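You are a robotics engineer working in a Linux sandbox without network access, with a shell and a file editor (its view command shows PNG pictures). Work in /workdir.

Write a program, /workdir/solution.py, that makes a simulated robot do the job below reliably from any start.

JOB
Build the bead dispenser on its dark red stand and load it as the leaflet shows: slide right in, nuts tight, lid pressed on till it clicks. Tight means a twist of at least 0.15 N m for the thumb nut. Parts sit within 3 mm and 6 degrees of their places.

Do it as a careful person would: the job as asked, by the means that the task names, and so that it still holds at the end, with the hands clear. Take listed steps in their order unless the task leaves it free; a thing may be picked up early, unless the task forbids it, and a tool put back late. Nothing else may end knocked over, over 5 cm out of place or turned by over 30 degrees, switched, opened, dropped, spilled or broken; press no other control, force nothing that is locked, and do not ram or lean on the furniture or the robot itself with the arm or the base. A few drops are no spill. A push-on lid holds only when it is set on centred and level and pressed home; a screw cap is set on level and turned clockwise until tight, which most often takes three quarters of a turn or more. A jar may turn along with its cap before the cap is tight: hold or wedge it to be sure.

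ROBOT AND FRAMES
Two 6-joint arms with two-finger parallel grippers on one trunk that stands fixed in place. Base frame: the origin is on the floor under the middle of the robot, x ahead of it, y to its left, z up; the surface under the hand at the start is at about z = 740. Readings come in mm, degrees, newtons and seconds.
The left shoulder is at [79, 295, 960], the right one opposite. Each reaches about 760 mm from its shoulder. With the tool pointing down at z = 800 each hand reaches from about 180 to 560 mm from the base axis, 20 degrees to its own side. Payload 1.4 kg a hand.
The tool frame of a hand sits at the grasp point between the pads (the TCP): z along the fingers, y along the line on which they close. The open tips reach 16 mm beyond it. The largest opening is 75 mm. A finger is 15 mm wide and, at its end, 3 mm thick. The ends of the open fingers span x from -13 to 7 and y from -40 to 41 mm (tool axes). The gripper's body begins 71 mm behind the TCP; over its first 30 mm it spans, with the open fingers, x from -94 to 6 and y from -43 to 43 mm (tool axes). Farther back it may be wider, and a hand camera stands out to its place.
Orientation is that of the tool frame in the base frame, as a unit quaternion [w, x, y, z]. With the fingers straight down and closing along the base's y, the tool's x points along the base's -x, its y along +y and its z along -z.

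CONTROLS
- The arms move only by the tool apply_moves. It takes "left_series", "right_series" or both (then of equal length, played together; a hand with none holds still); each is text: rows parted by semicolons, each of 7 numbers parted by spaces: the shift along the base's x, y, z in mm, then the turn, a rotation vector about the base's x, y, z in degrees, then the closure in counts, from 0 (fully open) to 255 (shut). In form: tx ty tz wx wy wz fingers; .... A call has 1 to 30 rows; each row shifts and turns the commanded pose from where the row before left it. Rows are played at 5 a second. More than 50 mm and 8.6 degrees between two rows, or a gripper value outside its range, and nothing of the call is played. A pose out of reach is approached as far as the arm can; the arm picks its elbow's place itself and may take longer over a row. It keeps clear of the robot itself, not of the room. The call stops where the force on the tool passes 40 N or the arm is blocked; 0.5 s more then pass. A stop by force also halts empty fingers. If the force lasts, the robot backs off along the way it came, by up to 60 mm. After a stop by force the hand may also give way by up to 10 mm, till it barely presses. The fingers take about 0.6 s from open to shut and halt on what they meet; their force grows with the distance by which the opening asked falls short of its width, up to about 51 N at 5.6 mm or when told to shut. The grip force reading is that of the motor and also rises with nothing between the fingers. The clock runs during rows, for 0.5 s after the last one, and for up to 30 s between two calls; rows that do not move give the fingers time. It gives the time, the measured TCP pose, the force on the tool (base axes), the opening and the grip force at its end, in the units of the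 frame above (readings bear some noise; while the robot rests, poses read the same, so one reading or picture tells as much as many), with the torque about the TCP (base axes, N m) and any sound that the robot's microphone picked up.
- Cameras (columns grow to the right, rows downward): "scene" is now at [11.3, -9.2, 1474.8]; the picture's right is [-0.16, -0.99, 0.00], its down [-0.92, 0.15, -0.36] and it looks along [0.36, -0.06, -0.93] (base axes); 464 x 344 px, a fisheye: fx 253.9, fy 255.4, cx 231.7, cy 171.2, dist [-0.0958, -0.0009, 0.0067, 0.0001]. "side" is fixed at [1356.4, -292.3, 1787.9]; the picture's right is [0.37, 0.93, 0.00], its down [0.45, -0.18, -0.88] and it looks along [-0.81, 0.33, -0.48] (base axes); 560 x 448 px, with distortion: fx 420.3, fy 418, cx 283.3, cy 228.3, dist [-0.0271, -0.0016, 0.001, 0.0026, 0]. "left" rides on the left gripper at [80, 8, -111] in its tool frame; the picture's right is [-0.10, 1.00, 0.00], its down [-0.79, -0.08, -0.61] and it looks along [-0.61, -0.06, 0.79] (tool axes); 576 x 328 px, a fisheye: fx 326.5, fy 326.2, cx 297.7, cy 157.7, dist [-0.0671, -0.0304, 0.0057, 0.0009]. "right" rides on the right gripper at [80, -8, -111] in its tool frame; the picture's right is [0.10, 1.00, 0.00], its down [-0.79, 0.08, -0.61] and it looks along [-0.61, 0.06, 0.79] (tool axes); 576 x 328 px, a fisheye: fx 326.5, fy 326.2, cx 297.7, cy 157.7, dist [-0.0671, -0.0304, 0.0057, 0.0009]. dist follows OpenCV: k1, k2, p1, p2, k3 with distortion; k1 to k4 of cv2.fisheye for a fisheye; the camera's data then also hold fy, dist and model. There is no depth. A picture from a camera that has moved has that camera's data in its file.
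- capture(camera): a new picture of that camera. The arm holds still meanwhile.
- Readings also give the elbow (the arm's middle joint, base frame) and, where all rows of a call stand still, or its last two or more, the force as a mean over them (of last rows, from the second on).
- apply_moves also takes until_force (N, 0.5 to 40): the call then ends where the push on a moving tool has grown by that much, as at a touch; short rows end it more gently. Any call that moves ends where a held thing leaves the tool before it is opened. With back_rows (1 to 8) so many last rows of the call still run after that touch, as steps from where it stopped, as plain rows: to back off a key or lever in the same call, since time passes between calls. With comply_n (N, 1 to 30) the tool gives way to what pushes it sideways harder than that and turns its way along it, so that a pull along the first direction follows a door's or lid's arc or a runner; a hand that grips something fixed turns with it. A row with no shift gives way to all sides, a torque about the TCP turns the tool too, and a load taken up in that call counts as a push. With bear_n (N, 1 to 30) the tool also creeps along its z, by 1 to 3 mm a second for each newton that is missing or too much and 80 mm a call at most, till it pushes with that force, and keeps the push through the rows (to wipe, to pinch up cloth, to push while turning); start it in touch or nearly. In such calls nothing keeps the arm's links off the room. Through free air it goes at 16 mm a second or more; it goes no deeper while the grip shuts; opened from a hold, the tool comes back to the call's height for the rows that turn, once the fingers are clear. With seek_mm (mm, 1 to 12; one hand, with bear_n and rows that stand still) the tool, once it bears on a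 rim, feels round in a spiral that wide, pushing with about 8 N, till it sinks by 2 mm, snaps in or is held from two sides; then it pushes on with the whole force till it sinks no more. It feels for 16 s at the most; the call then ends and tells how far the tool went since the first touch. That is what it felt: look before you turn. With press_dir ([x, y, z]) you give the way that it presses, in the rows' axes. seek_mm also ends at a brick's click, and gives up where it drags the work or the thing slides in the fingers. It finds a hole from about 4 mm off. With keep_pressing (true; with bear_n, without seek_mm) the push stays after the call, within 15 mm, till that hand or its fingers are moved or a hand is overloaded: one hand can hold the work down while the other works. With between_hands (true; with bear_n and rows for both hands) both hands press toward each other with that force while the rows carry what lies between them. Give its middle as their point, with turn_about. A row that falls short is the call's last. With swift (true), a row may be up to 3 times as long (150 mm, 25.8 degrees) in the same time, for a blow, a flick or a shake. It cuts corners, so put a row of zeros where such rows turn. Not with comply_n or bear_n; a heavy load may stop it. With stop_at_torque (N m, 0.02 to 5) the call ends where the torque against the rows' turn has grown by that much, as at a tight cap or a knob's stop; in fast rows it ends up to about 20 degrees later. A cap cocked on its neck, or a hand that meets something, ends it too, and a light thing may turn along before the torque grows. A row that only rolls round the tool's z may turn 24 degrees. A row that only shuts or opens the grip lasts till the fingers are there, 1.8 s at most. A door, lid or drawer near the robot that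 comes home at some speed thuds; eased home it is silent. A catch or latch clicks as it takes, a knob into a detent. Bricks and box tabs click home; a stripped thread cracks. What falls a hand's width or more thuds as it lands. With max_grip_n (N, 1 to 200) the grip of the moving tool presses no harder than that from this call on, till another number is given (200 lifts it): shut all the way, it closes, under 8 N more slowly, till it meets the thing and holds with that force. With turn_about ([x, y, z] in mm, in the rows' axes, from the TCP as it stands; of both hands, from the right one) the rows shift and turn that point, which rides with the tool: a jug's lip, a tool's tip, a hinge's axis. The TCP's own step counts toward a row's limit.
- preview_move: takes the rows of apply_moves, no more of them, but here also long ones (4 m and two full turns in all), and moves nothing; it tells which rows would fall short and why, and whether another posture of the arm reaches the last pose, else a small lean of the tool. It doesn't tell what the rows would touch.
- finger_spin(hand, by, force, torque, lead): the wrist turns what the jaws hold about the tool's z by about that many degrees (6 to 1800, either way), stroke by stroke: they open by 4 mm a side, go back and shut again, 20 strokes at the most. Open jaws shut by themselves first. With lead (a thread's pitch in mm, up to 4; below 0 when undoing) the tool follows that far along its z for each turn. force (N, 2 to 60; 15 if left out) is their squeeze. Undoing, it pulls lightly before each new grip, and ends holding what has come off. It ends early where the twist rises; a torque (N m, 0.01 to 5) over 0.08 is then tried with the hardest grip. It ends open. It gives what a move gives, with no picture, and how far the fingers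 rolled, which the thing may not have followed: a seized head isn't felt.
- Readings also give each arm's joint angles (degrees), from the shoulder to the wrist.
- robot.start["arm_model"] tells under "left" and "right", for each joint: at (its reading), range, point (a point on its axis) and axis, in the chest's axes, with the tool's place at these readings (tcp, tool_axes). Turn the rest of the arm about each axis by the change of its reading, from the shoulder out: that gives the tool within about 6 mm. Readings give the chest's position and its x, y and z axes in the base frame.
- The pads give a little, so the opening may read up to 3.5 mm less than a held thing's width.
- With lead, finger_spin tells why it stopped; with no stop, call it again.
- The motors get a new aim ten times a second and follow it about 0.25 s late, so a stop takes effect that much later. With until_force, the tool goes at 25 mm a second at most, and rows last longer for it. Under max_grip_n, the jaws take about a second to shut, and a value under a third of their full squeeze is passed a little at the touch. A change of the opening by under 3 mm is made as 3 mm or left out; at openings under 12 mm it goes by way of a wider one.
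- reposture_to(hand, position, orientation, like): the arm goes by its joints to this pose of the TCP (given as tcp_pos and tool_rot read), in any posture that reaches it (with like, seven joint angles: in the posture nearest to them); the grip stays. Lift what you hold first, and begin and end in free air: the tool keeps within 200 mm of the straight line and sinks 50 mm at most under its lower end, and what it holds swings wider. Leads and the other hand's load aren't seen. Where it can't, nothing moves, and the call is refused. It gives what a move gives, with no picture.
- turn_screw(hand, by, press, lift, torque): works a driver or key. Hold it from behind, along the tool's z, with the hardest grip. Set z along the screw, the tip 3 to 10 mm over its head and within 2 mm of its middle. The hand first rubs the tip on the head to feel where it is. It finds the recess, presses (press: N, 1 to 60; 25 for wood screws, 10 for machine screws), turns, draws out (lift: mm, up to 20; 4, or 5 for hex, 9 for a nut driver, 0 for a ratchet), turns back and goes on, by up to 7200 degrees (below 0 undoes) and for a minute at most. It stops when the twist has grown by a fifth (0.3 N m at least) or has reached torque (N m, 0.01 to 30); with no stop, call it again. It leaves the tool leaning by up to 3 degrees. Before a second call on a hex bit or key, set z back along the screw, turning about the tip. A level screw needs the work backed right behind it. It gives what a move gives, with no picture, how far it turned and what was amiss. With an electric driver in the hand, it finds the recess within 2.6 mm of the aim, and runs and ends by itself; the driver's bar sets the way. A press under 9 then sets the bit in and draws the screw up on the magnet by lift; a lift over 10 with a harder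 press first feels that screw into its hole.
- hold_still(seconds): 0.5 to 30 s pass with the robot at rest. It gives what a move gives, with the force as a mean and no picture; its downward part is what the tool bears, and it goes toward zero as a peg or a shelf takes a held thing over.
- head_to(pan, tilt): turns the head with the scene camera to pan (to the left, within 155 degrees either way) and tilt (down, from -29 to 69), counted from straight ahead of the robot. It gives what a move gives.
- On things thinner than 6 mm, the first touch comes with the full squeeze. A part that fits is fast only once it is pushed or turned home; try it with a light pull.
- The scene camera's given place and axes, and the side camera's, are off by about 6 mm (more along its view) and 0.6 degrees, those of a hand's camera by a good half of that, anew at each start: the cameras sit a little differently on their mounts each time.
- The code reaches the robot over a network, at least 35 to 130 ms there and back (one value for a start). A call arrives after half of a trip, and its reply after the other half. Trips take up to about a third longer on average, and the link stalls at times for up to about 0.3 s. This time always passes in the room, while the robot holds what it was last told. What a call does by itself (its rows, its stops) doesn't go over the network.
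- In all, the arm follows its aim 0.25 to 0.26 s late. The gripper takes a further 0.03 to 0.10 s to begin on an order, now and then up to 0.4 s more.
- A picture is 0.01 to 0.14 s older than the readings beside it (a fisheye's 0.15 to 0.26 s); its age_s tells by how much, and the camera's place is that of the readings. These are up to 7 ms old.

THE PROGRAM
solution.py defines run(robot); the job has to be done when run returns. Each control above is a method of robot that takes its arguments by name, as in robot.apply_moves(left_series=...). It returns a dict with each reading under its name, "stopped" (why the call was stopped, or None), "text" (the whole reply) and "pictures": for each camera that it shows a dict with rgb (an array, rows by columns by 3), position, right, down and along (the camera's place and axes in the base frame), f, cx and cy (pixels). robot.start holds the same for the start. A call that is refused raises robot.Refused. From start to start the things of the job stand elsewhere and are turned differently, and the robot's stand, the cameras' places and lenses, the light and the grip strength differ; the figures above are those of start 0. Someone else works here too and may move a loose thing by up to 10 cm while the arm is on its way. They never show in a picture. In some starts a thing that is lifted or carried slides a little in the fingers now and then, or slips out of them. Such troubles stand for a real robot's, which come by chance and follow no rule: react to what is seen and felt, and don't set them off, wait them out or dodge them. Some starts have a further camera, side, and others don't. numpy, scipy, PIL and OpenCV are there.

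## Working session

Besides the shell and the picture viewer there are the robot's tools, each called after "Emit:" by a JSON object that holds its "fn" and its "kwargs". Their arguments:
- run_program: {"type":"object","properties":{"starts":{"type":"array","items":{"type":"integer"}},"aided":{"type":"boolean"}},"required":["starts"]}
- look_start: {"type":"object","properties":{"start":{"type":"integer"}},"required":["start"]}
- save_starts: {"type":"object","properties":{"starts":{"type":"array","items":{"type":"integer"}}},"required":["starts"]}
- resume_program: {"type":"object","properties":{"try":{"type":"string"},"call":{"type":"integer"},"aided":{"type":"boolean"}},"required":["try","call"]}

Start 0 reads:
clock: 0.0
left_tcp_pos: [325.0, 223.6, 999.1]
left_tool_rot: [0.001, 0.004, 1.0, -0.004]
left_force: [-0.5, -0.8, 0.8]
left_ft_torque: [-0.03, -0.01, -0.05]
left_opening: 75.0
left_grip_force: 0.0
left_joint angles: [13.7, 10.0, 0.0, 89.2, 80.5, 89.6, 13.3]
left_elbow: [123.8, 284.0, 1219.9]
right_tcp_pos: [270.6, -40.3, 999.9]
right_tool_rot: [0.001, -0.002, 1.0, 0.005]
right_force: [-0.7, 0.2, -0.9]
right_ft_torque: [0.03, -0.02, 0.0]
right_opening: 75.0
right_grip_force: 0.1
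right_joint angles: [45.5, 20.3, 0.0, 76.0, 83.3, 89.7, 45.3]
right_elbow: [138.2, -220.2, 1207.9]
chest position: [0.1, 0.1, 959.9]
chest axes: [[1.0, -0.0004, 0.0], [0.0004, 1.0, 0.0], [0.0, 0.0, 1.0]]
head pan, tilt: [-9.1, 68.8]
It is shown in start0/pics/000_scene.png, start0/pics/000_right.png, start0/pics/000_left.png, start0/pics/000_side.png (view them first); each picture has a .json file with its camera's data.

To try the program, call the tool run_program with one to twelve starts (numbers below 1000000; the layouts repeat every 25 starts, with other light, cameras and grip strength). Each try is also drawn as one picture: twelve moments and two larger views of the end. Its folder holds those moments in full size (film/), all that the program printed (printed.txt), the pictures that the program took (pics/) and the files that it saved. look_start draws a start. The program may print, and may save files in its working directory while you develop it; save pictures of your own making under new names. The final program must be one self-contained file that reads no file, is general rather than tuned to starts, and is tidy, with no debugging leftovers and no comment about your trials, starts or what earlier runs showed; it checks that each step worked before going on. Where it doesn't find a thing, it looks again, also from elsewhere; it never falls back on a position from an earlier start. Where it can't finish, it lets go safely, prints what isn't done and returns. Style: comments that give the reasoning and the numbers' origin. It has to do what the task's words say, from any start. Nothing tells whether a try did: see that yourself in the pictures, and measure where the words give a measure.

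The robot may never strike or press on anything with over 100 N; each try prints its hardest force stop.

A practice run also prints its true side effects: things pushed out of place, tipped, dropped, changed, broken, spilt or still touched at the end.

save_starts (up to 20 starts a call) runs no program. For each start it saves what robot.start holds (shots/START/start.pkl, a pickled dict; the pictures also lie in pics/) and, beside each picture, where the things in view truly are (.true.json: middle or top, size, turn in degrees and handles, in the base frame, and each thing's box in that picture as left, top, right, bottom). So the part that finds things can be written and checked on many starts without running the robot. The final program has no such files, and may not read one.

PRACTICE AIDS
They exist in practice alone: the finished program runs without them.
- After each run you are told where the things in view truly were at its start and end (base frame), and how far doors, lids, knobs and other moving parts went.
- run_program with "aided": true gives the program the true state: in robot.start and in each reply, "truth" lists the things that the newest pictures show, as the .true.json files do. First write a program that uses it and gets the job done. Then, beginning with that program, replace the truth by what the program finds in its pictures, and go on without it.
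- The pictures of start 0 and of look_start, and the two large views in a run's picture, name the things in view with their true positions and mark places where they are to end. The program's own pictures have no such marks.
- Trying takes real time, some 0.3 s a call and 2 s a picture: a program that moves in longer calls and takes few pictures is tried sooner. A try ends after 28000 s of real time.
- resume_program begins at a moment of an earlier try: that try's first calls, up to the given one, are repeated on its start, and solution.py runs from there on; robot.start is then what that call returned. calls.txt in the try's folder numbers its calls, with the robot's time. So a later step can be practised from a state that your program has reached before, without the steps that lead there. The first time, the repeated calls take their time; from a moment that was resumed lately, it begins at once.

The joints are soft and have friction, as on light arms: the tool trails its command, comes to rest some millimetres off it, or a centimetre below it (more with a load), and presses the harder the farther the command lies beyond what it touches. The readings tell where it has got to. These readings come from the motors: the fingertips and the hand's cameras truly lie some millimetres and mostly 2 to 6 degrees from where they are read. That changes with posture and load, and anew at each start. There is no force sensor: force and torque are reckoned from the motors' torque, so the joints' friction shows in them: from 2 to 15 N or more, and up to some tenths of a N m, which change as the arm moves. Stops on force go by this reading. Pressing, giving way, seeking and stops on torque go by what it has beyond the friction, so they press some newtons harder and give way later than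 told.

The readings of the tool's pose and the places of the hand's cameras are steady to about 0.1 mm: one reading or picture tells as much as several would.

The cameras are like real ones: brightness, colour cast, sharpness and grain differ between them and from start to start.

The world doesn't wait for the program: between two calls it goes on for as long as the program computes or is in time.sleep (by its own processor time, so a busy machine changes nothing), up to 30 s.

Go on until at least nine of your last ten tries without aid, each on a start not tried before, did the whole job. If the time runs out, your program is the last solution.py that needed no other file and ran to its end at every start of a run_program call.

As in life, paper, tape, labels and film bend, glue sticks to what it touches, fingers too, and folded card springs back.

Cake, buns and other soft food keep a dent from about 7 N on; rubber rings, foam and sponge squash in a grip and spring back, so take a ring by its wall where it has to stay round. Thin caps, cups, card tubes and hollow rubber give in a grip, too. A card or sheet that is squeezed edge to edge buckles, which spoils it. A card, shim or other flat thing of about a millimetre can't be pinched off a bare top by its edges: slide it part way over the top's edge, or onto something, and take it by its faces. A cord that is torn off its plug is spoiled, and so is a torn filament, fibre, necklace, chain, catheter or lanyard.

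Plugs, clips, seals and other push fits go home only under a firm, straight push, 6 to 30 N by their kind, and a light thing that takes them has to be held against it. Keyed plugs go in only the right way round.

```bash
cd /workdir; ls -laR . | head -50; for f in start0/pics/*.json; do echo $f; cat $f; echo; done; nproc; free -g; python3 -c "import cv2, scipy, numpy; print(cv2.__version__, scipy.__version__, numpy.__version__)"
```

```text
.:
total 16
drwxr-xr-x  4 agent agent 4096 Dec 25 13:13 .
drwxr-xr-x 22 root  root  4096 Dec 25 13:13 ..
drwxr-xr-x  2 agent agent 4096 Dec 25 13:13 pics
drwxr-xr-x  3 agent agent 4096 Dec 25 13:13 start0

./pics:
total 8
drwxr-xr-x 2 agent agent 4096 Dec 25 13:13 .
drwxr-xr-x 4 agent agent 4096 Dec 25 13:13 ..

./start0:
total 12
drwxr-xr-x 3 agent agent 4096 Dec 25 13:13 .
drwxr-xr-x 4 agent agent 4096 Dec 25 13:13 ..
drwxr-xr-x 2 agent agent 4096 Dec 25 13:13 pics

./start0/pics:
total 1248
drwxr-xr-x 2 agent agent   4096 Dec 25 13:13 .
drwxr-xr-x 3 agent agent   4096 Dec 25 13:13 ..
-rw-r--r-- 1 agent agent    273 Jan  1  1970 000_left.json
-rw-r--r-- 1 agent agent 275425 Jan  1  1970 000_left.png
-rw-r--r-- 1 agent agent    272 Jan  1  1970 000_right.json
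-rw-r--r-- 1 agent agent 299037 Jan  1  1970 000_right.png
-rw-r--r-- 1 agent agent    271 Jan  1  1970 000_scene.json
-rw-r--r-- 1 agent agent 257899 Jan  1  1970 000_scene.png
-rw-r--r-- 1 agent agent    275 Jan  1  1970 000_side.json
-rw-r--r-- 1 agent agent 413195 Jan  1  1970 000_side.png
start0/pics/000_left.json
{"position": [244.0, 233.4, 1110.7], "right": [0.1043, 0.9945, -0.0097], "down": [0.7854, -0.0765, 0.6142], "along": [0.6101, -0.0716, -0.789], "f": 326.5, "cx": 297.7, "cy": 157.7, "fy": 326.2, "dist": [-0.0671, -0.0304, 0.0057, 0.0009], "model": "fisheye", "age_s": 0.18}
start0/pics/000_right.json
{"position": [189.9, -50.3, 1111.0], "right": [-0.1003, 0.9949, 0.0082], "down": [0.7866, 0.0743, 0.613], "along": [0.6093, 0.0679, -0.7901], "f": 326.5, "cx": 297.7, "cy": 157.7, "fy": 326.2, "dist": [-0.0671, -0.0304, 0.0057, 0.0009], "model": "fisheye", "age_s": 0.229}
start0/pics/000_scene.json
{"position": [11.3, -9.2, 1474.8], "right": [-0.1583, -0.9874, 0.0], "down": [-0.9203, 0.1476, -0.3624], "along": [0.3578, -0.0574, -0.932], "f": 253.9, "cx": 231.7, "cy": 171.2, "fy": 255.4, "dist": [-0.0958, -0.0009, 0.0067, 0.0001], "model": "fisheye", "age_s": 0.188}
start0/pics/000_side.json
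{"position": [1356.4, -292.3, 1787.9], "right": [0.3719, 0.9283, 0.0], "down": [0.4472, -0.1791, -0.8763], "along": [-0.8135, 0.3259, -0.4817], "f": 420.3, "cx": 283.3, "cy": 228.3, "fy": 418.0, "dist": [-0.0271, -0.0016, 0.001, 0.0026, 0], "model": "radial", "age_s": 0.017}
2
               total        used        free      shared  buff/cache   available
Mem:               3           0           3           0           0           3
Swap:              0           0           0
4.12.0 1.16.1 2.3.5
```

View /workdir/start0/pics/000_scene.png

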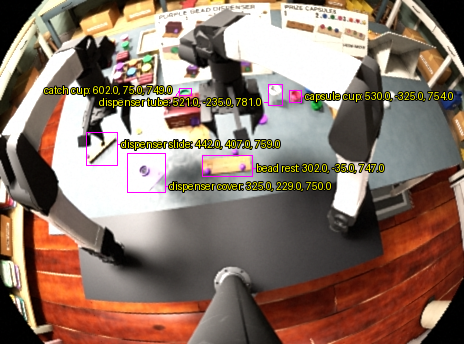

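View /workdir/start0/pics/000_right.png

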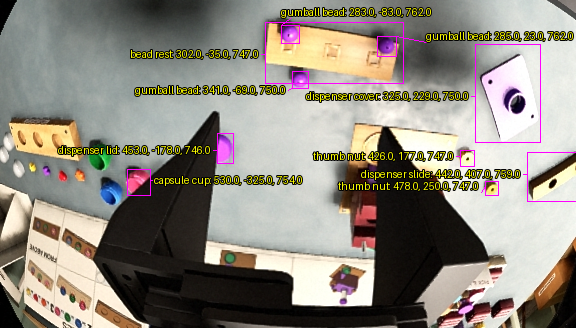

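View /workdir/start0/pics/000_left.png

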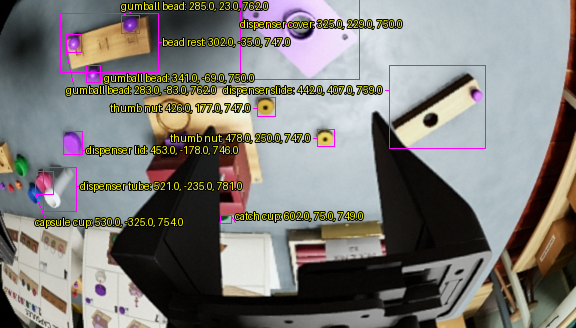

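View /workdir/start0/pics/000_side.png

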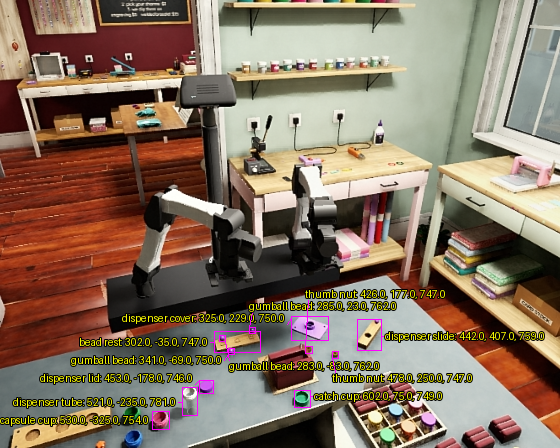

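Emit:
{"fn": "save_starts", "kwargs": {"starts": [0,1,2,3,4,5,6,7,8,9,10,11,12,13,14,15,16,17,18,19]}}

```text
shots/0: start.pkl, pics/000_scene.true.json, pics/000_right.true.json, pics/000_left.true.json, pics/000_side.true.json
shots/1: start.pkl, pics/000_scene.true.json, pics/000_right.true.json, pics/000_left.true.json, pics/000_side.true.json
shots/2: start.pkl, pics/000_scene.true.json, pics/000_right.true.json, pics/000_left.true.json, pics/000_side.true.json
shots/3: start.pkl, pics/000_scene.true.json, pics/000_right.true.json, pics/000_left.true.json, pics/000_side.true.json
shots/4: start.pkl, pics/000_scene.true.json, pics/000_right.true.json, pics/000_left.true.json, pics/000_side.true.json
shots/5: start.pkl, pics/000_scene.true.json, pics/000_right.true.json, pics/000_left.true.json, pics/000_side.true.json
shots/6: start.pkl, pics/000_scene.true.json, pics/000_right.true.json, pics/000_left.true.json, pics/000_side.true.json
shots/7: start.pkl, pics/000_scene.true.json, pics/000_right.true.json, pics/000_left.true.json, pics/000_side.true.json
shots/8: start.pkl, pics/000_scene.true.json, pics/000_right.true.json, pics/000_left.true.json, pics/000_side.true.json
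shots/9: start.pkl, pics/000_scene.true.json, pics/000_right.true.json, pics/000_left.true.json, pics/000_side.true.json
shots/10: start.pkl, pics/000_scene.true.json, pics/000_right.true.json, pics/000_left.true.json, pics/000_side.true.json
shots/11: start.pkl, pics/000_scene.true.json, pics/000_right.true.json, pics/000_left.true.json, pics/000_side.true.json
shots/12: start.pkl, pics/000_scene.true.json, pics/000_right.true.json, pics/000_left.true.json, pics/000_side.true.json
shots/13: start.pkl, pics/000_scene.true.json, pics/000_right.true.json, pics/000_left.true.json, pics/000_side.true.json
shots/14: start.pkl, pics/000_scene.true.json, pics/000_right.true.json, pics/000_left.true.json, pics/000_side.true.json
shots/15: start.pkl, pics/000_scene.true.json, pics/000_right.true.json, pics/000_left.true.json, pics/000_side.true.json
shots/16: start.pkl, pics/000_scene.true.json, pics/000_right.true.json, pics/000_left.true.json, pics/000_side.true.json
shots/17: start.pkl, pics/000_scene.true.json, pics/000_right.true.json, pics/000_left.true.json, pics/000_side.true.json
shots/18: start.pkl, pics/000_scene.true.json, pics/000_right.true.json, pics/000_left.true.json, pics/000_side.true.json
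shots/19: start.pkl, pics/000_scene.true.json, pics/000_right.true.json, pics/000_left.true.json, pics/000_side.true.json
```

Emit:
{"fn": "look_start", "kwargs": {"start": 1}}

```text
clock: 0.0
left_tcp_pos: [268.1, 289.5, 999.3]
left_tool_rot: [0.0, 0.002, 1.0, -0.003]
left_force: [0.7, -0.8, 0.1]
left_ft_torque: [0.0, 0.0, 0.03]
left_opening: 75.0
left_grip_force: 0.0
left_joint angles: [2.2, -4.3, 0.0, 104.3, 79.9, 89.7, 2.0]
left_elbow: [61.0, 299.9, 1222.9]
right_tcp_pos: [302.4, -387.6, 997.6]
right_tool_rot: [-0.002, 0.002, 1.0, -0.004]
right_force: [0.5, -0.5, 0.1]
right_ft_torque: [0.01, -0.01, 0.01]
right_opening: 75.0
right_grip_force: 0.0
right_joint angles: [-16.7, 6.2, 0.0, 94.1, 79.8, 90.5, -16.5]
right_elbow: [105.9, -314.0, 1221.7]
chest position: [-0.2, 0.1, 959.9]
chest axes: [[1.0, -0.0004, 0.0], [0.0004, 1.0, 0.0], [0.0, 0.0, 1.0]]
head pan, tilt: [2.2, 38.1]
pictures: runs/002_start1/pics/000_scene.png, runs/002_start1/pics/000_right.png, runs/002_start1/pics/000_left.png, runs/002_start1/pics/000_side.png
```

```bash
cd /workdir; ls shots/0 shots/0/pics; for c in scene side left right; do echo $c; cat shots/0/pics/000_$c.true.json; echo; done; python3 -c "
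import pickle
d=pickle.load(open('shots/0/start.pkl','rb'))
for k,v in d.items():
    if k!='pictures': print(k, v)
    else:
        for c,p in v.items(): print(c, {a:(b if a!='rgb' else b.shape) for a,b in p.items()})
"
```

```text
shots/0:
pics
start.pkl

shots/0/pics:
000_left.json
000_left.png
000_left.true.json
000_right.json
000_right.png
000_right.true.json
000_scene.json
000_scene.png
000_scene.true.json
000_side.json
000_side.png
000_side.true.json
scene
{"time_s": 0.0, "things": [{"name": "dispenser slide", "centre": [442.0, 407.0, 759.0], "size": [135.0, 34.0, 37.0], "yaw": 124.0, "tilt": 0, "foot_top_z": [740.0, 777.0], "box": [86, 132, 117, 165]}, {"name": "dispenser cover", "centre": [325.0, 229.0, 750.0], "size": [116.0, 80.0, 21.0], "yaw": 39.0, "tilt": 0, "foot_top_z": [740.0, 761.0], "box": [127, 153, 165, 192]}, {"name": "dispenser tube", "centre": [521.0, -235.0, 781.0], "size": [40.0, 40.0, 82.0], "yaw": -3.0, "tilt": 0, "foot_top_z": [740.0, 822.0], "box": [268, 84, 282, 105]}, {"name": "catch cup", "centre": [602.0, 75.0, 749.0], "size": [44.0, 44.0, 19.0], "yaw": -167.0, "tilt": 0, "foot_top_z": [740.0, 759.0], "box": [179, 88, 191, 95]}, {"name": "gumball bead", "centre": [285.0, 23.0, 762.0], "size": [20.0, 20.0, 20.0], "yaw": -120.0, "tilt": 0, "foot_top_z": [752.0, 772.0]}, {"name": "gumball bead", "centre": [341.0, -69.0, 750.0], "size": [20.0, 20.0, 20.0], "yaw": 127.0, "tilt": 0, "foot_top_z": [740.0, 760.0]}, {"name": "gumball bead", "centre": [283.0, -83.0, 762.0], "size": [20.0, 20.0, 20.0], "yaw": 18.0, "tilt": 3, "foot_top_z": [751.0, 773.0]}, {"name": "thumb nut", "centre": [478.0, 250.0, 747.0], "size": [22.0, 22.0, 14.0], "yaw": -168.0, "tilt": 0, "foot_top_z": [740.0, 754.0]}, {"name": "thumb nut", "centre": [426.0, 177.0, 747.0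], "size": [22.0, 22.0, 14.0], "yaw": -3.0, "tilt": 0, "foot_top_z": [740.0, 754.0]}, {"name": "dispenser lid", "centre": [453.0, -178.0, 746.0], "size": [42.0, 42.0, 13.0], "yaw": -28.0, "tilt": 0, "foot_top_z": [740.0, 753.0]}, {"name": "bead rest", "centre": [302.0, -35.0, 747.0], "size": [150.0, 50.0, 15.0], "yaw": -93.0, "tilt": 0, "foot_top_z": [740.0, 755.0], "box": [202, 155, 252, 176]}, {"name": "capsule cup", "centre": [530.0, -325.0, 754.0], "size": [44.0, 44.0, 28.0], "yaw": -90.0, "tilt": 0, "foot_top_z": [740.0, 768.0], "box": [289, 90, 301, 102]}]}
side
{"time_s": 0.0, "things": [{"name": "dispenser slide", "centre": [442.0, 407.0, 759.0], "size": [135.0, 34.0, 37.0], "yaw": 124.0, "tilt": 0, "foot_top_z": [740.0, 777.0], "box": [357, 319, 381, 350]}, {"name": "dispenser cover", "centre": [325.0, 229.0, 750.0], "size": [116.0, 80.0, 21.0], "yaw": 39.0, "tilt": 0, "foot_top_z": [740.0, 761.0], "box": [291, 316, 328, 340]}, {"name": "dispenser tube", "centre": [521.0, -235.0, 781.0], "size": [40.0, 40.0, 82.0], "yaw": -3.0, "tilt": 0, "foot_top_z": [740.0, 822.0], "box": [182, 387, 197, 415]}, {"name": "catch cup", "centre": [602.0, 75.0, 749.0], "size": [44.0, 44.0, 19.0], "yaw": -167.0, "tilt": 0, "foot_top_z": [740.0, 759.0], "box": [294, 390, 310, 407]}, {"name": "gumball bead", "centre": [285.0, 23.0, 762.0], "size": [20.0, 20.0, 20.0], "yaw": -120.0, "tilt": 0, "foot_top_z": [752.0, 772.0], "box": [249, 327, 255, 333]}, {"name": "gumball bead", "centre": [341.0, -69.0, 750.0], "size": [20.0, 20.0, 20.0], "yaw": 127.0, "tilt": 0, "foot_top_z": [740.0, 760.0], "box": [228, 348, 234, 354]}, {"name": "gumball bead", "centre": [283.0, -83.0, 762.0], "size": [20.0, 20.0, 20.0], "yaw": 18.0, "tilt": 3, "foot_top_z": [751.0, 773.0], "box": [219, 335, 225, 341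]}, {"name": "thumb nut", "centre": [478.0, 250.0, 747.0], "size": [22.0, 22.0, 14.0], "yaw": -168.0, "tilt": 0, "foot_top_z": [740.0, 754.0], "box": [332, 351, 338, 358]}, {"name": "thumb nut", "centre": [426.0, 177.0, 747.0], "size": [22.0, 22.0, 14.0], "yaw": -3.0, "tilt": 0, "foot_top_z": [740.0, 754.0], "box": [305, 346, 312, 353]}, {"name": "dispenser lid", "centre": [453.0, -178.0, 746.0], "size": [42.0, 42.0, 13.0], "yaw": -28.0, "tilt": 0, "foot_top_z": [740.0, 753.0], "box": [199, 380, 213, 393]}, {"name": "bead rest", "centre": [302.0, -35.0, 747.0], "size": [150.0, 50.0, 15.0], "yaw": -93.0, "tilt": 0, "foot_top_z": [740.0, 755.0], "box": [214, 331, 260, 352]}, {"name": "capsule cup", "centre": [530.0, -325.0, 754.0], "size": [44.0, 44.0, 28.0], "yaw": -90.0, "tilt": 0, "foot_top_z": [740.0, 768.0], "box": [152, 411, 169, 429]}]}
left
{"time_s": 0.0, "things": [{"name": "dispenser slide", "centre": [442.0, 407.0, 759.0], "size": [135.0, 34.0, 37.0], "yaw": 124.0, "tilt": 0, "foot_top_z": [740.0, 777.0], "box": [389, 65, 485, 148]}, {"name": "dispenser cover", "centre": [325.0, 229.0, 750.0], "size": [116.0, 80.0, 21.0], "yaw": 39.0, "tilt": 0, "foot_top_z": [740.0, 761.0], "box": [240, -28, 359, 79]}, {"name": "dispenser tube", "centre": [521.0, -235.0, 781.0], "size": [40.0, 40.0, 82.0], "yaw": -3.0, "tilt": 0, "foot_top_z": [740.0, 822.0], "box": [43, 167, 76, 211]}, {"name": "catch cup", "centre": [602.0, 75.0, 749.0], "size": [44.0, 44.0, 19.0], "yaw": -167.0, "tilt": 0, "foot_top_z": [740.0, 759.0], "box": [220, 215, 231, 223]}, {"name": "gumball bead", "centre": [285.0, 23.0, 762.0], "size": [20.0, 20.0, 20.0], "yaw": -120.0, "tilt": 0, "foot_top_z": [752.0, 772.0], "box": [121, 15, 139, 33]}, {"name": "gumball bead", "centre": [341.0, -69.0, 750.0], "size":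 [20.0, 20.0, 20.0], "yaw": 127.0, "tilt": 0, "foot_top_z": [740.0, 760.0], "box": [86, 65, 100, 82]}, {"name": "gumball bead", "centre": [283.0, -83.0, 762.0], "size": [20.0, 20.0, 20.0], "yaw": 18.0, "tilt": 3, "foot_top_z": [751.0, 773.0], "box": [66, 34, 81, 52]}, {"name": "thumb nut", "centre": [478.0, 250.0, 747.0], "size": [22.0, 22.0, 14.0], "yaw": -168.0, "tilt": 0, "foot_top_z": [740.0, 754.0], "box": [317, 129, 334, 146]}, {"name": "thumb nut", "centre": [426.0, 177.0, 747.0], "size": [22.0, 22.0, 14.0], "yaw": -3.0, "tilt": 0, "foot_top_z": [740.0, 754.0], "box": [257, 97, 275, 116]}, {"name": "dispenser lid", "centre": [453.0, -178.0, 746.0], "size": [42.0, 42.0, 13.0], "yaw": -28.0, "tilt": 0, "foot_top_z": [740.0, 753.0], "box": [63, 131, 82, 154]}, {"name": "bead rest", "centre": [302.0, -35.0, 747.0], "size": [150.0, 50.0, 15.0], "yaw": -93.0, "tilt": 0, "foot_top_z": [740.0, 755.0], "box": [60, 13, 158, 72]}, {"name": "capsule cup", "centre": [530.0, -325.0, 754.0], "size": [44.0, 44.0, 28.0], "yaw": -90.0, "tilt": 0, "foot_top_z": [740.0, 768.0], "box": [35, 171, 53, 194]}]}
right
{"time_s": 0.0, "things": [{"name": "dispenser slide", "centre": [442.0, 407.0, 759.0], "size": [135.0, 34.0, 37.0], "yaw": 124.0, "tilt": 0, "foot_top_z": [740.0, 777.0], "box": [527, 152, 583, 201]}, {"name": "dispenser cover", "centre": [325.0, 229.0, 750.0], "size": [116.0, 80.0, 21.0], "yaw": 39.0, "tilt": 0, "foot_top_z": [740.0, 761.0], "box": [475, 44, 540, 142]}, {"name": "dispenser tube", "centre": [521.0, -235.0, 781.0], "size": [40.0, 40.0, 82.0], "yaw": -3.0, "tilt": 0, "foot_top_z": [740.0, 822.0]}, {"name": "catch cup", "centre": [602.0, 75.0, 749.0], "size": [44.0, 44.0, 19.0], "yaw": -167.0, "tilt": 0, "foot_top_z": [740.0, 759.0]}, {"name": "gumball bead", "centre":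 [285.0, 23.0, 762.0], "size": [20.0, 20.0, 20.0], "yaw": -120.0, "tilt": 0, "foot_top_z": [752.0, 772.0], "box": [377, 36, 396, 56]}, {"name": "gumball bead", "centre": [341.0, -69.0, 750.0], "size": [20.0, 20.0, 20.0], "yaw": 127.0, "tilt": 0, "foot_top_z": [740.0, 760.0], "box": [292, 71, 308, 88]}, {"name": "gumball bead", "centre": [283.0, -83.0, 762.0], "size": [20.0, 20.0, 20.0], "yaw": 18.0, "tilt": 3, "foot_top_z": [751.0, 773.0], "box": [281, 25, 299, 43]}, {"name": "thumb nut", "centre": [478.0, 250.0, 747.0], "size": [22.0, 22.0, 14.0], "yaw": -168.0, "tilt": 0, "foot_top_z": [740.0, 754.0], "box": [485, 181, 498, 195]}, {"name": "thumb nut", "centre": [426.0, 177.0, 747.0], "size": [22.0, 22.0, 14.0], "yaw": -3.0, "tilt": 0, "foot_top_z": [740.0, 754.0], "box": [460, 150, 474, 166]}, {"name": "dispenser lid", "centre": [453.0, -178.0, 746.0], "size": [42.0, 42.0, 13.0], "yaw": -28.0, "tilt": 0, "foot_top_z": [740.0, 753.0], "box": [217, 133, 233, 163]}, {"name": "bead rest", "centre": [302.0, -35.0, 747.0], "size": [150.0, 50.0, 15.0], "yaw": -93.0, "tilt": 0, "foot_top_z": [740.0, 755.0], "box": [265, 22, 403, 83]}, {"name": "capsule cup", "centre": [530.0, -325.0, 754.0], "size": [44.0, 44.0, 28.0], "yaw": -90.0, "tilt": 0, "foot_top_z": [740.0, 768.0], "box": [127, 169, 150, 195]}]}
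stopped None
text clock: 0.0
left_tcp_pos: [325.0, 223.6, 999.1]
left_tool_rot: [0.001, 0.004, 1.0, -0.004]
left_force: [-0.5, -0.8, 0.8]
left_ft_torque: [-0.03, -0.01, -0.05]
left_opening: 75.0
left_grip_force: 0.0
left_joint angles: [13.7, 10.0, 0.0, 89.2, 80.5, 89.6, 13.3]
left_elbow: [123.8, 284.0, 1219.9]
right_tcp_pos: [270.6, -40.3, 999.9]
right_tool_rot: [0.001, -0.002, 1.0, 0.005]
right_force: [-0.7, 0.2, -0.9]
right_ft_torque: [0.03, -0.02, 0.0]
right_opening: 75.0
right_grip_force: 0.1
right_joint angles: [45.5, 20.3, 0.0, 76.0, 83.3, 89.7, 45.3]
right_elbow: [138.2, -220.2, 1207.9]
chest position: [0.1, 0.1, 959.9]
chest axes: [[1.0, -0.0004, 0.0], [0.0004, 1.0, 0.0], [0.0, 0.0, 1.0]]
head pan, tilt: [-9.1, 68.8]
clock 0.0
left_tcp_pos [325.0, 223.6, 999.1]
left_tool_rot [0.001, 0.004, 1.0, -0.004]
left_force [-0.5, -0.8, 0.8]
left_ft_torque [-0.03, -0.01, -0.05]
left_opening 75.0
left_grip_force 0.0
left_joint angles [13.7, 10.0, 0.0, 89.2, 80.5, 89.6, 13.3]
left_elbow [123.8, 284.0, 1219.9]
right_tcp_pos [270.6, -40.3, 999.9]
right_tool_rot [0.001, -0.002, 1.0, 0.005]
right_force [-0.7, 0.2, -0.9]
right_ft_torque [0.03, -0.02, 0.0]
right_opening 75.0
right_grip_force 0.1
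right_joint angles [45.5, 20.3, 0.0, 76.0, 83.3, 89.7, 45.3]
right_elbow [138.2, -220.2, 1207.9]
chest position [0.1, 0.1, 959.9]
chest axes [[1.0, -0.0004, 0.0], [0.0004, 1.0, 0.0], [0.0, 0.0, 1.0]]
head pan, tilt [-9.1, 68.8]
scene {'position': array([  11.3,   -9.2, 1474.8]), 'right': array([-0.1583, -0.9874,  0.    ]), 'down': array([-0.9203,  0.1476, -0.3624]), 'along': array([ 0.3578, -0.0574, -0.932 ]), 'f': 253.9, 'cx': 231.7, 'cy': 171.2, 'fy': 255.4, 'dist': array([-0.0958, -0.0009,  0.0067,  0.0001]), 'model': 'fisheye', 'age_s': 0.188, 'rgb': (344, 464, 3)}
right {'position': array([ 189.9,  -50.3, 1111. ]), 'right': array([-0.1003,  0.9949,  0.0082]), 'down': array([0.7866, 0.0743, 0.613 ]), 'along': array([ 0.6093,  0.0679, -0.7901]), 'f': 326.5, 'cx': 297.7, 'cy': 157.7, 'fy': 326.2, 'dist': array([-0.0671, -0.0304,  0.0057,  0.0009]), 'model': 'fisheye', 'age_s': 0.229, 'rgb': (328, 576, 3)}
left {'position': array([ 244. ,  233.4, 1110.7]), 'right': array([ 0.1043,  0.9945, -0.0097]), 'down': array([ 0.7854, -0.0765,  0.6142]), 'along': array([ 0.6101, -0.0716, -0.789 ]), 'f': 326.5, 'cx': 297.7, 'cy': 157.7, 'fy': 326.2, 'dist': array([-0.0671, -0.0304,  0.0057,  0.0009]), 'model': 'fisheye', 'age_s': 0.18, 'rgb': (328, 576, 3)}
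side {'position': array([1356.4, -292.3, 1787.9]), 'right': array([0.3719, 0.9283, 0.    ]), 'down': array([ 0.4472, -0.1791, -0.8763]), 'along': array([-0.8135,  0.3259, -0.4817]), 'f': 420.3, 'cx': 283.3, 'cy': 228.3, 'fy': 418.0, 'dist': array([-0.0271, -0.0016,  0.001 ,  0.0026,  0.    ]), 'model': 'radial', 'age_s': 0.017, 'rgb': (448, 560, 3)}
arm_model {'left': {'at': [13.71, 10.03, 0.0, 89.22, 80.49, 89.55, 13.35], 'range': [[-148.0, 173.0], [-88.0, 118.0], [0.0, 0.0], [2.0, 175.0], [-88.0, 88.0], [2.0, 178.0], [-118.0, 118.0]], 'point': [[60.0, 300.0, -40.9], [79.4, 295.2, 0.0], [79.4, 295.2, 0.0], [124.1, 284.3, 260.0], [368.4, 224.7, 279.8], [407.1, 215.3, 206.0], [368.8, 224.4, 170.5]], 'axis': [[0.0, 0.0, -1.0], [0.237, 0.9715, 0.0], [0.0, 0.0, 0.0], [0.237, 0.9715, 0.0], [0.237, 0.9715, 0.0], [0.9715, -0.237, 0.0044], [-0.0024, 0.0087, 1.0]], 'slides': [False, False, False, False, False, False, False], 'tcp': [325.1, 223.5, 39.4], 'tool_axes': [[-1.0, 0.0063, -0.0025], [0.0063, 0.9999, -0.0087], [0.0024, -0.0087, -1.0]]}, 'right': {'at': [45.5, 20.32, 0.0, 75.98, 83.26, 89.66, 45.3], 'range': [[-148.0, 173.0], [-88.0, 118.0], [0.0, 0.0], [2.0, 175.0], [-88.0, 88.0], [2.0, 178.0], [-118.0, 118.0]], 'point': [[60.0, -300.0, -40.9], [74.0, -285.7, 0.0], [74.0, -285.7, 0.0], [138.3, -220.3, 247.6], [313.6, -41.9, 280.3], [341.7, -13.4, 206.6], [314.0, -41.2, 171.0]], 'axis': [[0.0, 0.0, 1.0], [-0.7133, 0.7009, 0.0], [0.0, 0.0, 0.0], [-0.7133, 0.7009, 0.0], [-0.7133, 0.7009, 0.0], [-0.7009, -0.7132, -0.0077], [0.0012, 0.0097, -1.0]], 'slides': [False, False, False, False, False, False, False], 'tcp': [270.2, -40.1, 40.0], 'tool_axes': [[-1.0, -0.0035, -0.0012], [-0.0035, 0.9999, 0.0097], [0.0012, 0.0097, -1.0]]}}
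```

View /workdir/runs/002_start1/pics/000_scene.png

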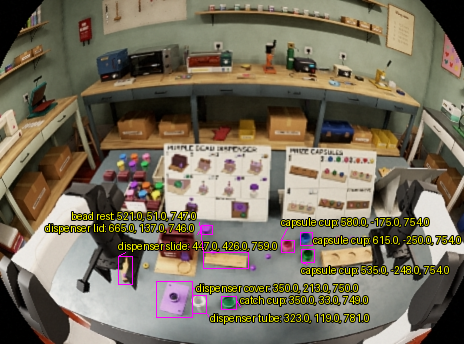

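```bash
cd /workdir; mkdir -p tmp; cat > tmp/mont.py <<'E'
import sys, cv2, numpy as np
def mont(files, out, cols=3, s=1.0):
    ims=[cv2.imread(f) for f in files]
    ims=[cv2.resize(i,None,fx=s,fy=s,interpolation=cv2.INTER_CUBIC) for i in ims]
    h=max(i.shape[0] for i in ims); w=max(i.shape[1] for i in ims)
    rows=(len(ims)+cols-1)//cols
    M=np.zeros((rows*h,cols*w,3),np.uint8)
    for k,i in enumerate(ims):
        r,c=divmod(k,cols); M[r*h:r*h+i.shape[0],c*w:c*w+i.shape[1]]=i
        cv2.putText(M,files[k][-32:],(c*w+3,r*h+12),0,0.4,(0,255,255),1)
    cv2.imwrite(out,M)
if __name__=='__main__':
    mont(sys.argv[4:],sys.argv[1],int(sys.argv[2]),float(sys.argv[3]))
E
python3 tmp/mont.py tmp/m.png 4 1.0 shots/{0..11}/pics/000_scene.png
python3 - <<'E'
import json,glob
for s in range(20):
    T={}
    for f in glob.glob(f'/workdir/shots/{s}/pics/*.true.json'):
        for t in json.load(open(f))['things']:
            T[(t['name'],tuple(t['centre']))]=t
    print(s, '; '.join(f"{k[0].replace('dispenser ','').replace('gumball ','')} {int(k[1][0])},{int(k[1][1])}" + (f" y{t['yaw']:.0f}" if k[0] in('dispenser slide','dispenser cover','bead rest') else '')+ (f" z{k[1][2]:.0f}" if 'gumball' in k[0] else '') for k,t in sorted(T.items())))
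E
```

```text
0 bead rest 302,-35 y-93; capsule cup 530,-325; catch cup 602,75; cover 325,229 y39; lid 453,-178; slide 442,407 y124; tube 521,-235; bead 283,-83 z762; bead 285,23 z762; bead 341,-69 z750; thumb nut 426,177; thumb nut 478,250
1 bead rest 521,51 y-96; capsule cup 535,-248; capsule cup 580,-175; capsule cup 615,-250; catch cup 350,33; cover 350,213 y173; lid 665,137; slide 447,426 y-155; tube 323,119; bead 489,-46 z750; bead 538,-101 z750; bead 546,98 z762; puffy butterfly charm 601,-460; puffy flower charm 595,-335; puffy heart charm 605,-400; thumb nut 464,340
2 bead rest 425,-131 y-76; capsule cup 585,-498; catch cup 576,-349; cover 643,270 y-59; lid 636,-162; slide 445,218 y172; tube 526,-206; bead 382,-129 z750; bead 418,-58 z762; bead 472,-279 z750; thumb nut 493,161; thumb nut 682,97
3 bead rest 470,-152 y-92; capsule cup 535,-448; capsule cup 580,-375; capsule cup 615,-450; catch cup 306,-82; cover 628,183 y76; lid 491,-271; slide 402,277 y88; tube 552,-107; bead 405,-196 z750; bead 452,-139 z762; bead 492,-2 z754; puffy flower charm 594,-535; puffy heart charm 605,-600; thumb nut 413,54; thumb nut 518,218
4 bead rest 331,-316 y-134; capsule cup 168,-589; capsule cup 223,-647; capsule cup 251,-569; catch cup 517,-81; cover 604,-315 y48; leaflet 606,-540; lid 522,-397; slide 635,-22 y-44; tube 463,-453; bead 281,-278 z750; bead 311,-331 z762; bead 413,-192 z750; thumb nut 578,-147; thumb nut 643,-218
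5 bead rest 438,-249 y-91; catch cup 338,-22; cover 564,185 y-129; lid 536,-218; slide 372,205 y133; tube 599,32; bead 364,-208 z750; bead 396,-301 z750; bead 442,9 z754; thumb nut 460,131; thumb nut 608,83
6 capsule cup 535,-348; capsule cup 580,-275; capsule cup 615,-350; catch cup 621,-98; cover 602,404 y3; lid 556,-52; slide 459,402 y-57; tube 623,4; bead 381,-11 z750; bead 435,-143 z750; bead 488,43 z750; puffy butterfly charm 601,-560; puffy flower charm 594,-435; puffy heart charm 605,-500; thumb nut 329,240; thumb nut 520,286
7 bead rest 525,-55 y-90; capsule cup 585,-348; capsule cup 630,-275; catch cup 632,2; cover 659,350 y105; lid 591,-140; slide 521,411 y100; tube 561,-235; bead 450,-8 z750; bead 451,-76 z750; bead 487,57 z750; puffy flower charm 644,-435; thumb nut 397,242; thumb nut 479,241
8 bead rest 489,277 y-45; catch cup 689,303; cover 177,650 y146; lid 596,316; slide 129,524 y173; tube 573,166; bead 333,437 z754; bead 410,225 z750; bead 524,242 z764; thumb nut 210,339; thumb nut 295,528
9 bead rest 388,-394 y-133; capsule cup 203,-624; capsule cup 258,-682; capsule cup 286,-605; catch cup 238,-474; cover 741,-208 y107; leaflet 632,-580; lid 490,-439; slide 623,-14 y-27; tube 395,-518; bead 345,-313 z750; bead 355,-431 z764; bead 371,-387 z762; puffy flower charm 184,-728; thumb nut 440,-93; thumb nut 579,-206
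10 bead rest 475,-155 y-90; capsule cup 580,-375; catch cup 649,-118; cover 542,357 y144; lid 604,-236; slide 403,335 y-70; tube 467,-332; bead 502,-32 z754; bead 519,-221 z750; bead 536,-67 z750; thumb nut 501,169; thumb nut 550,250
11 bead rest 433,-7 y-90; capsule cup 485,-298; capsule cup 565,-300; catch cup 601,206; cover 540,387 y144; lid 548,1; slide 246,282 y113; tube 519,-116; bead 374,-7 z750; bead 489,-58 z750; bead 527,26 z750; puffy butterfly charm 551,-510; puffy flower charm 544,-385; puffy heart charm 555,-450; thumb nut 340,160; thumb nut 398,269
12 bead rest 423,-46 y-83; capsule cup 485,-348; capsule cup 530,-275; capsule cup 565,-350; catch cup 589,-117; cover 546,367 y-93; lid 530,1; slide 356,352 y-95; tube 602,-13; bead 358,-74 z750; bead 397,-117 z750; bead 507,33 z750; puffy flower charm 545,-434; puffy heart charm 555,-500; thumb nut 339,161; thumb nut 499,244
13 capsule cup 485,-298; capsule cup 530,-225; capsule cup 565,-300; catch cup 503,-97; cover 569,504 y29; lid 608,71; slide 402,359 y-77; tube 383,159; bead 368,-18 z750; bead 425,-55 z764; bead 447,97 z750; puffy butterfly charm 551,-510; puffy flower charm 545,-384; puffy heart charm 555,-450; thumb nut 482,372; thumb nut 611,292
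14 capsule cup 485,-398; capsule cup 530,-326; capsule cup 565,-400; catch cup 606,29; cover 556,239 y-178; lid 602,-109; slide 291,345 y80; tube 327,-252; bead 517,-105 z764; bead 522,-155 z764; bead 547,-298 z750; puffy butterfly charm 551,-610; puffy flower charm 544,-485; puffy heart charm 555,-550; thumb nut 329,133; thumb nut 332,221
15 bead rest 475,-55 y-90; capsule cup 580,-275; catch cup 505,-201; cover 595,341 y-142; lid 625,22; slide 345,214 y-2; tube 437,-216; bead 384,-143 z750; bead 416,22 z750; bead 423,-46 z750; thumb nut 506,245; thumb nut 658,213
16 bead rest 401,-166 y-102; capsule cup 485,-448; capsule cup 530,-375; catch cup 314,-45; cover 552,350 y15; lid 545,-119; slide 376,199 y119; tube 551,-265; bead 428,-82 z750; bead 430,-227 z750; bead 486,-151 z750; thumb nut 331,57; thumb nut 492,167
17 bead rest 226,-445 y-135; catch cup 429,-471; cover 622,-198 y-134; leaflet 494,-642; lid 264,-503; slide 443,-5 y-41; tube 312,-568; bead 149,-507 z750; bead 224,-370 z750; bead 291,-412 z762; thumb nut 406,-145; thumb nut 555,-362
18 bead rest 503,5 y-80; capsule cup 535,-298; capsule cup 615,-300; catch cup 583,-144; cover 560,473 y-162; lid 635,-34; slide 364,478 y-132; tube 509,-146; bead 422,42 z750; bead 485,-24 z762; bead 530,-58 z762; puffy butterfly charm 601,-510; puffy flower charm 594,-385; puffy heart charm 605,-450; thumb nut 359,242; thumb nut 561,309
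19 bead rest 475,-55 y-90; capsule cup 535,-348; capsule cup 580,-275; capsule cup 615,-350; catch cup 656,-37; cover 582,359 y-156; lid 550,-45; slide 440,292 y90; tube 636,-110; bead 399,-121 z750; bead 421,-26 z750; bead 506,43 z750; puffy flower charm 594,-435; puffy heart charm 605,-500; thumb nut 393,174; thumb nut 587,250
```

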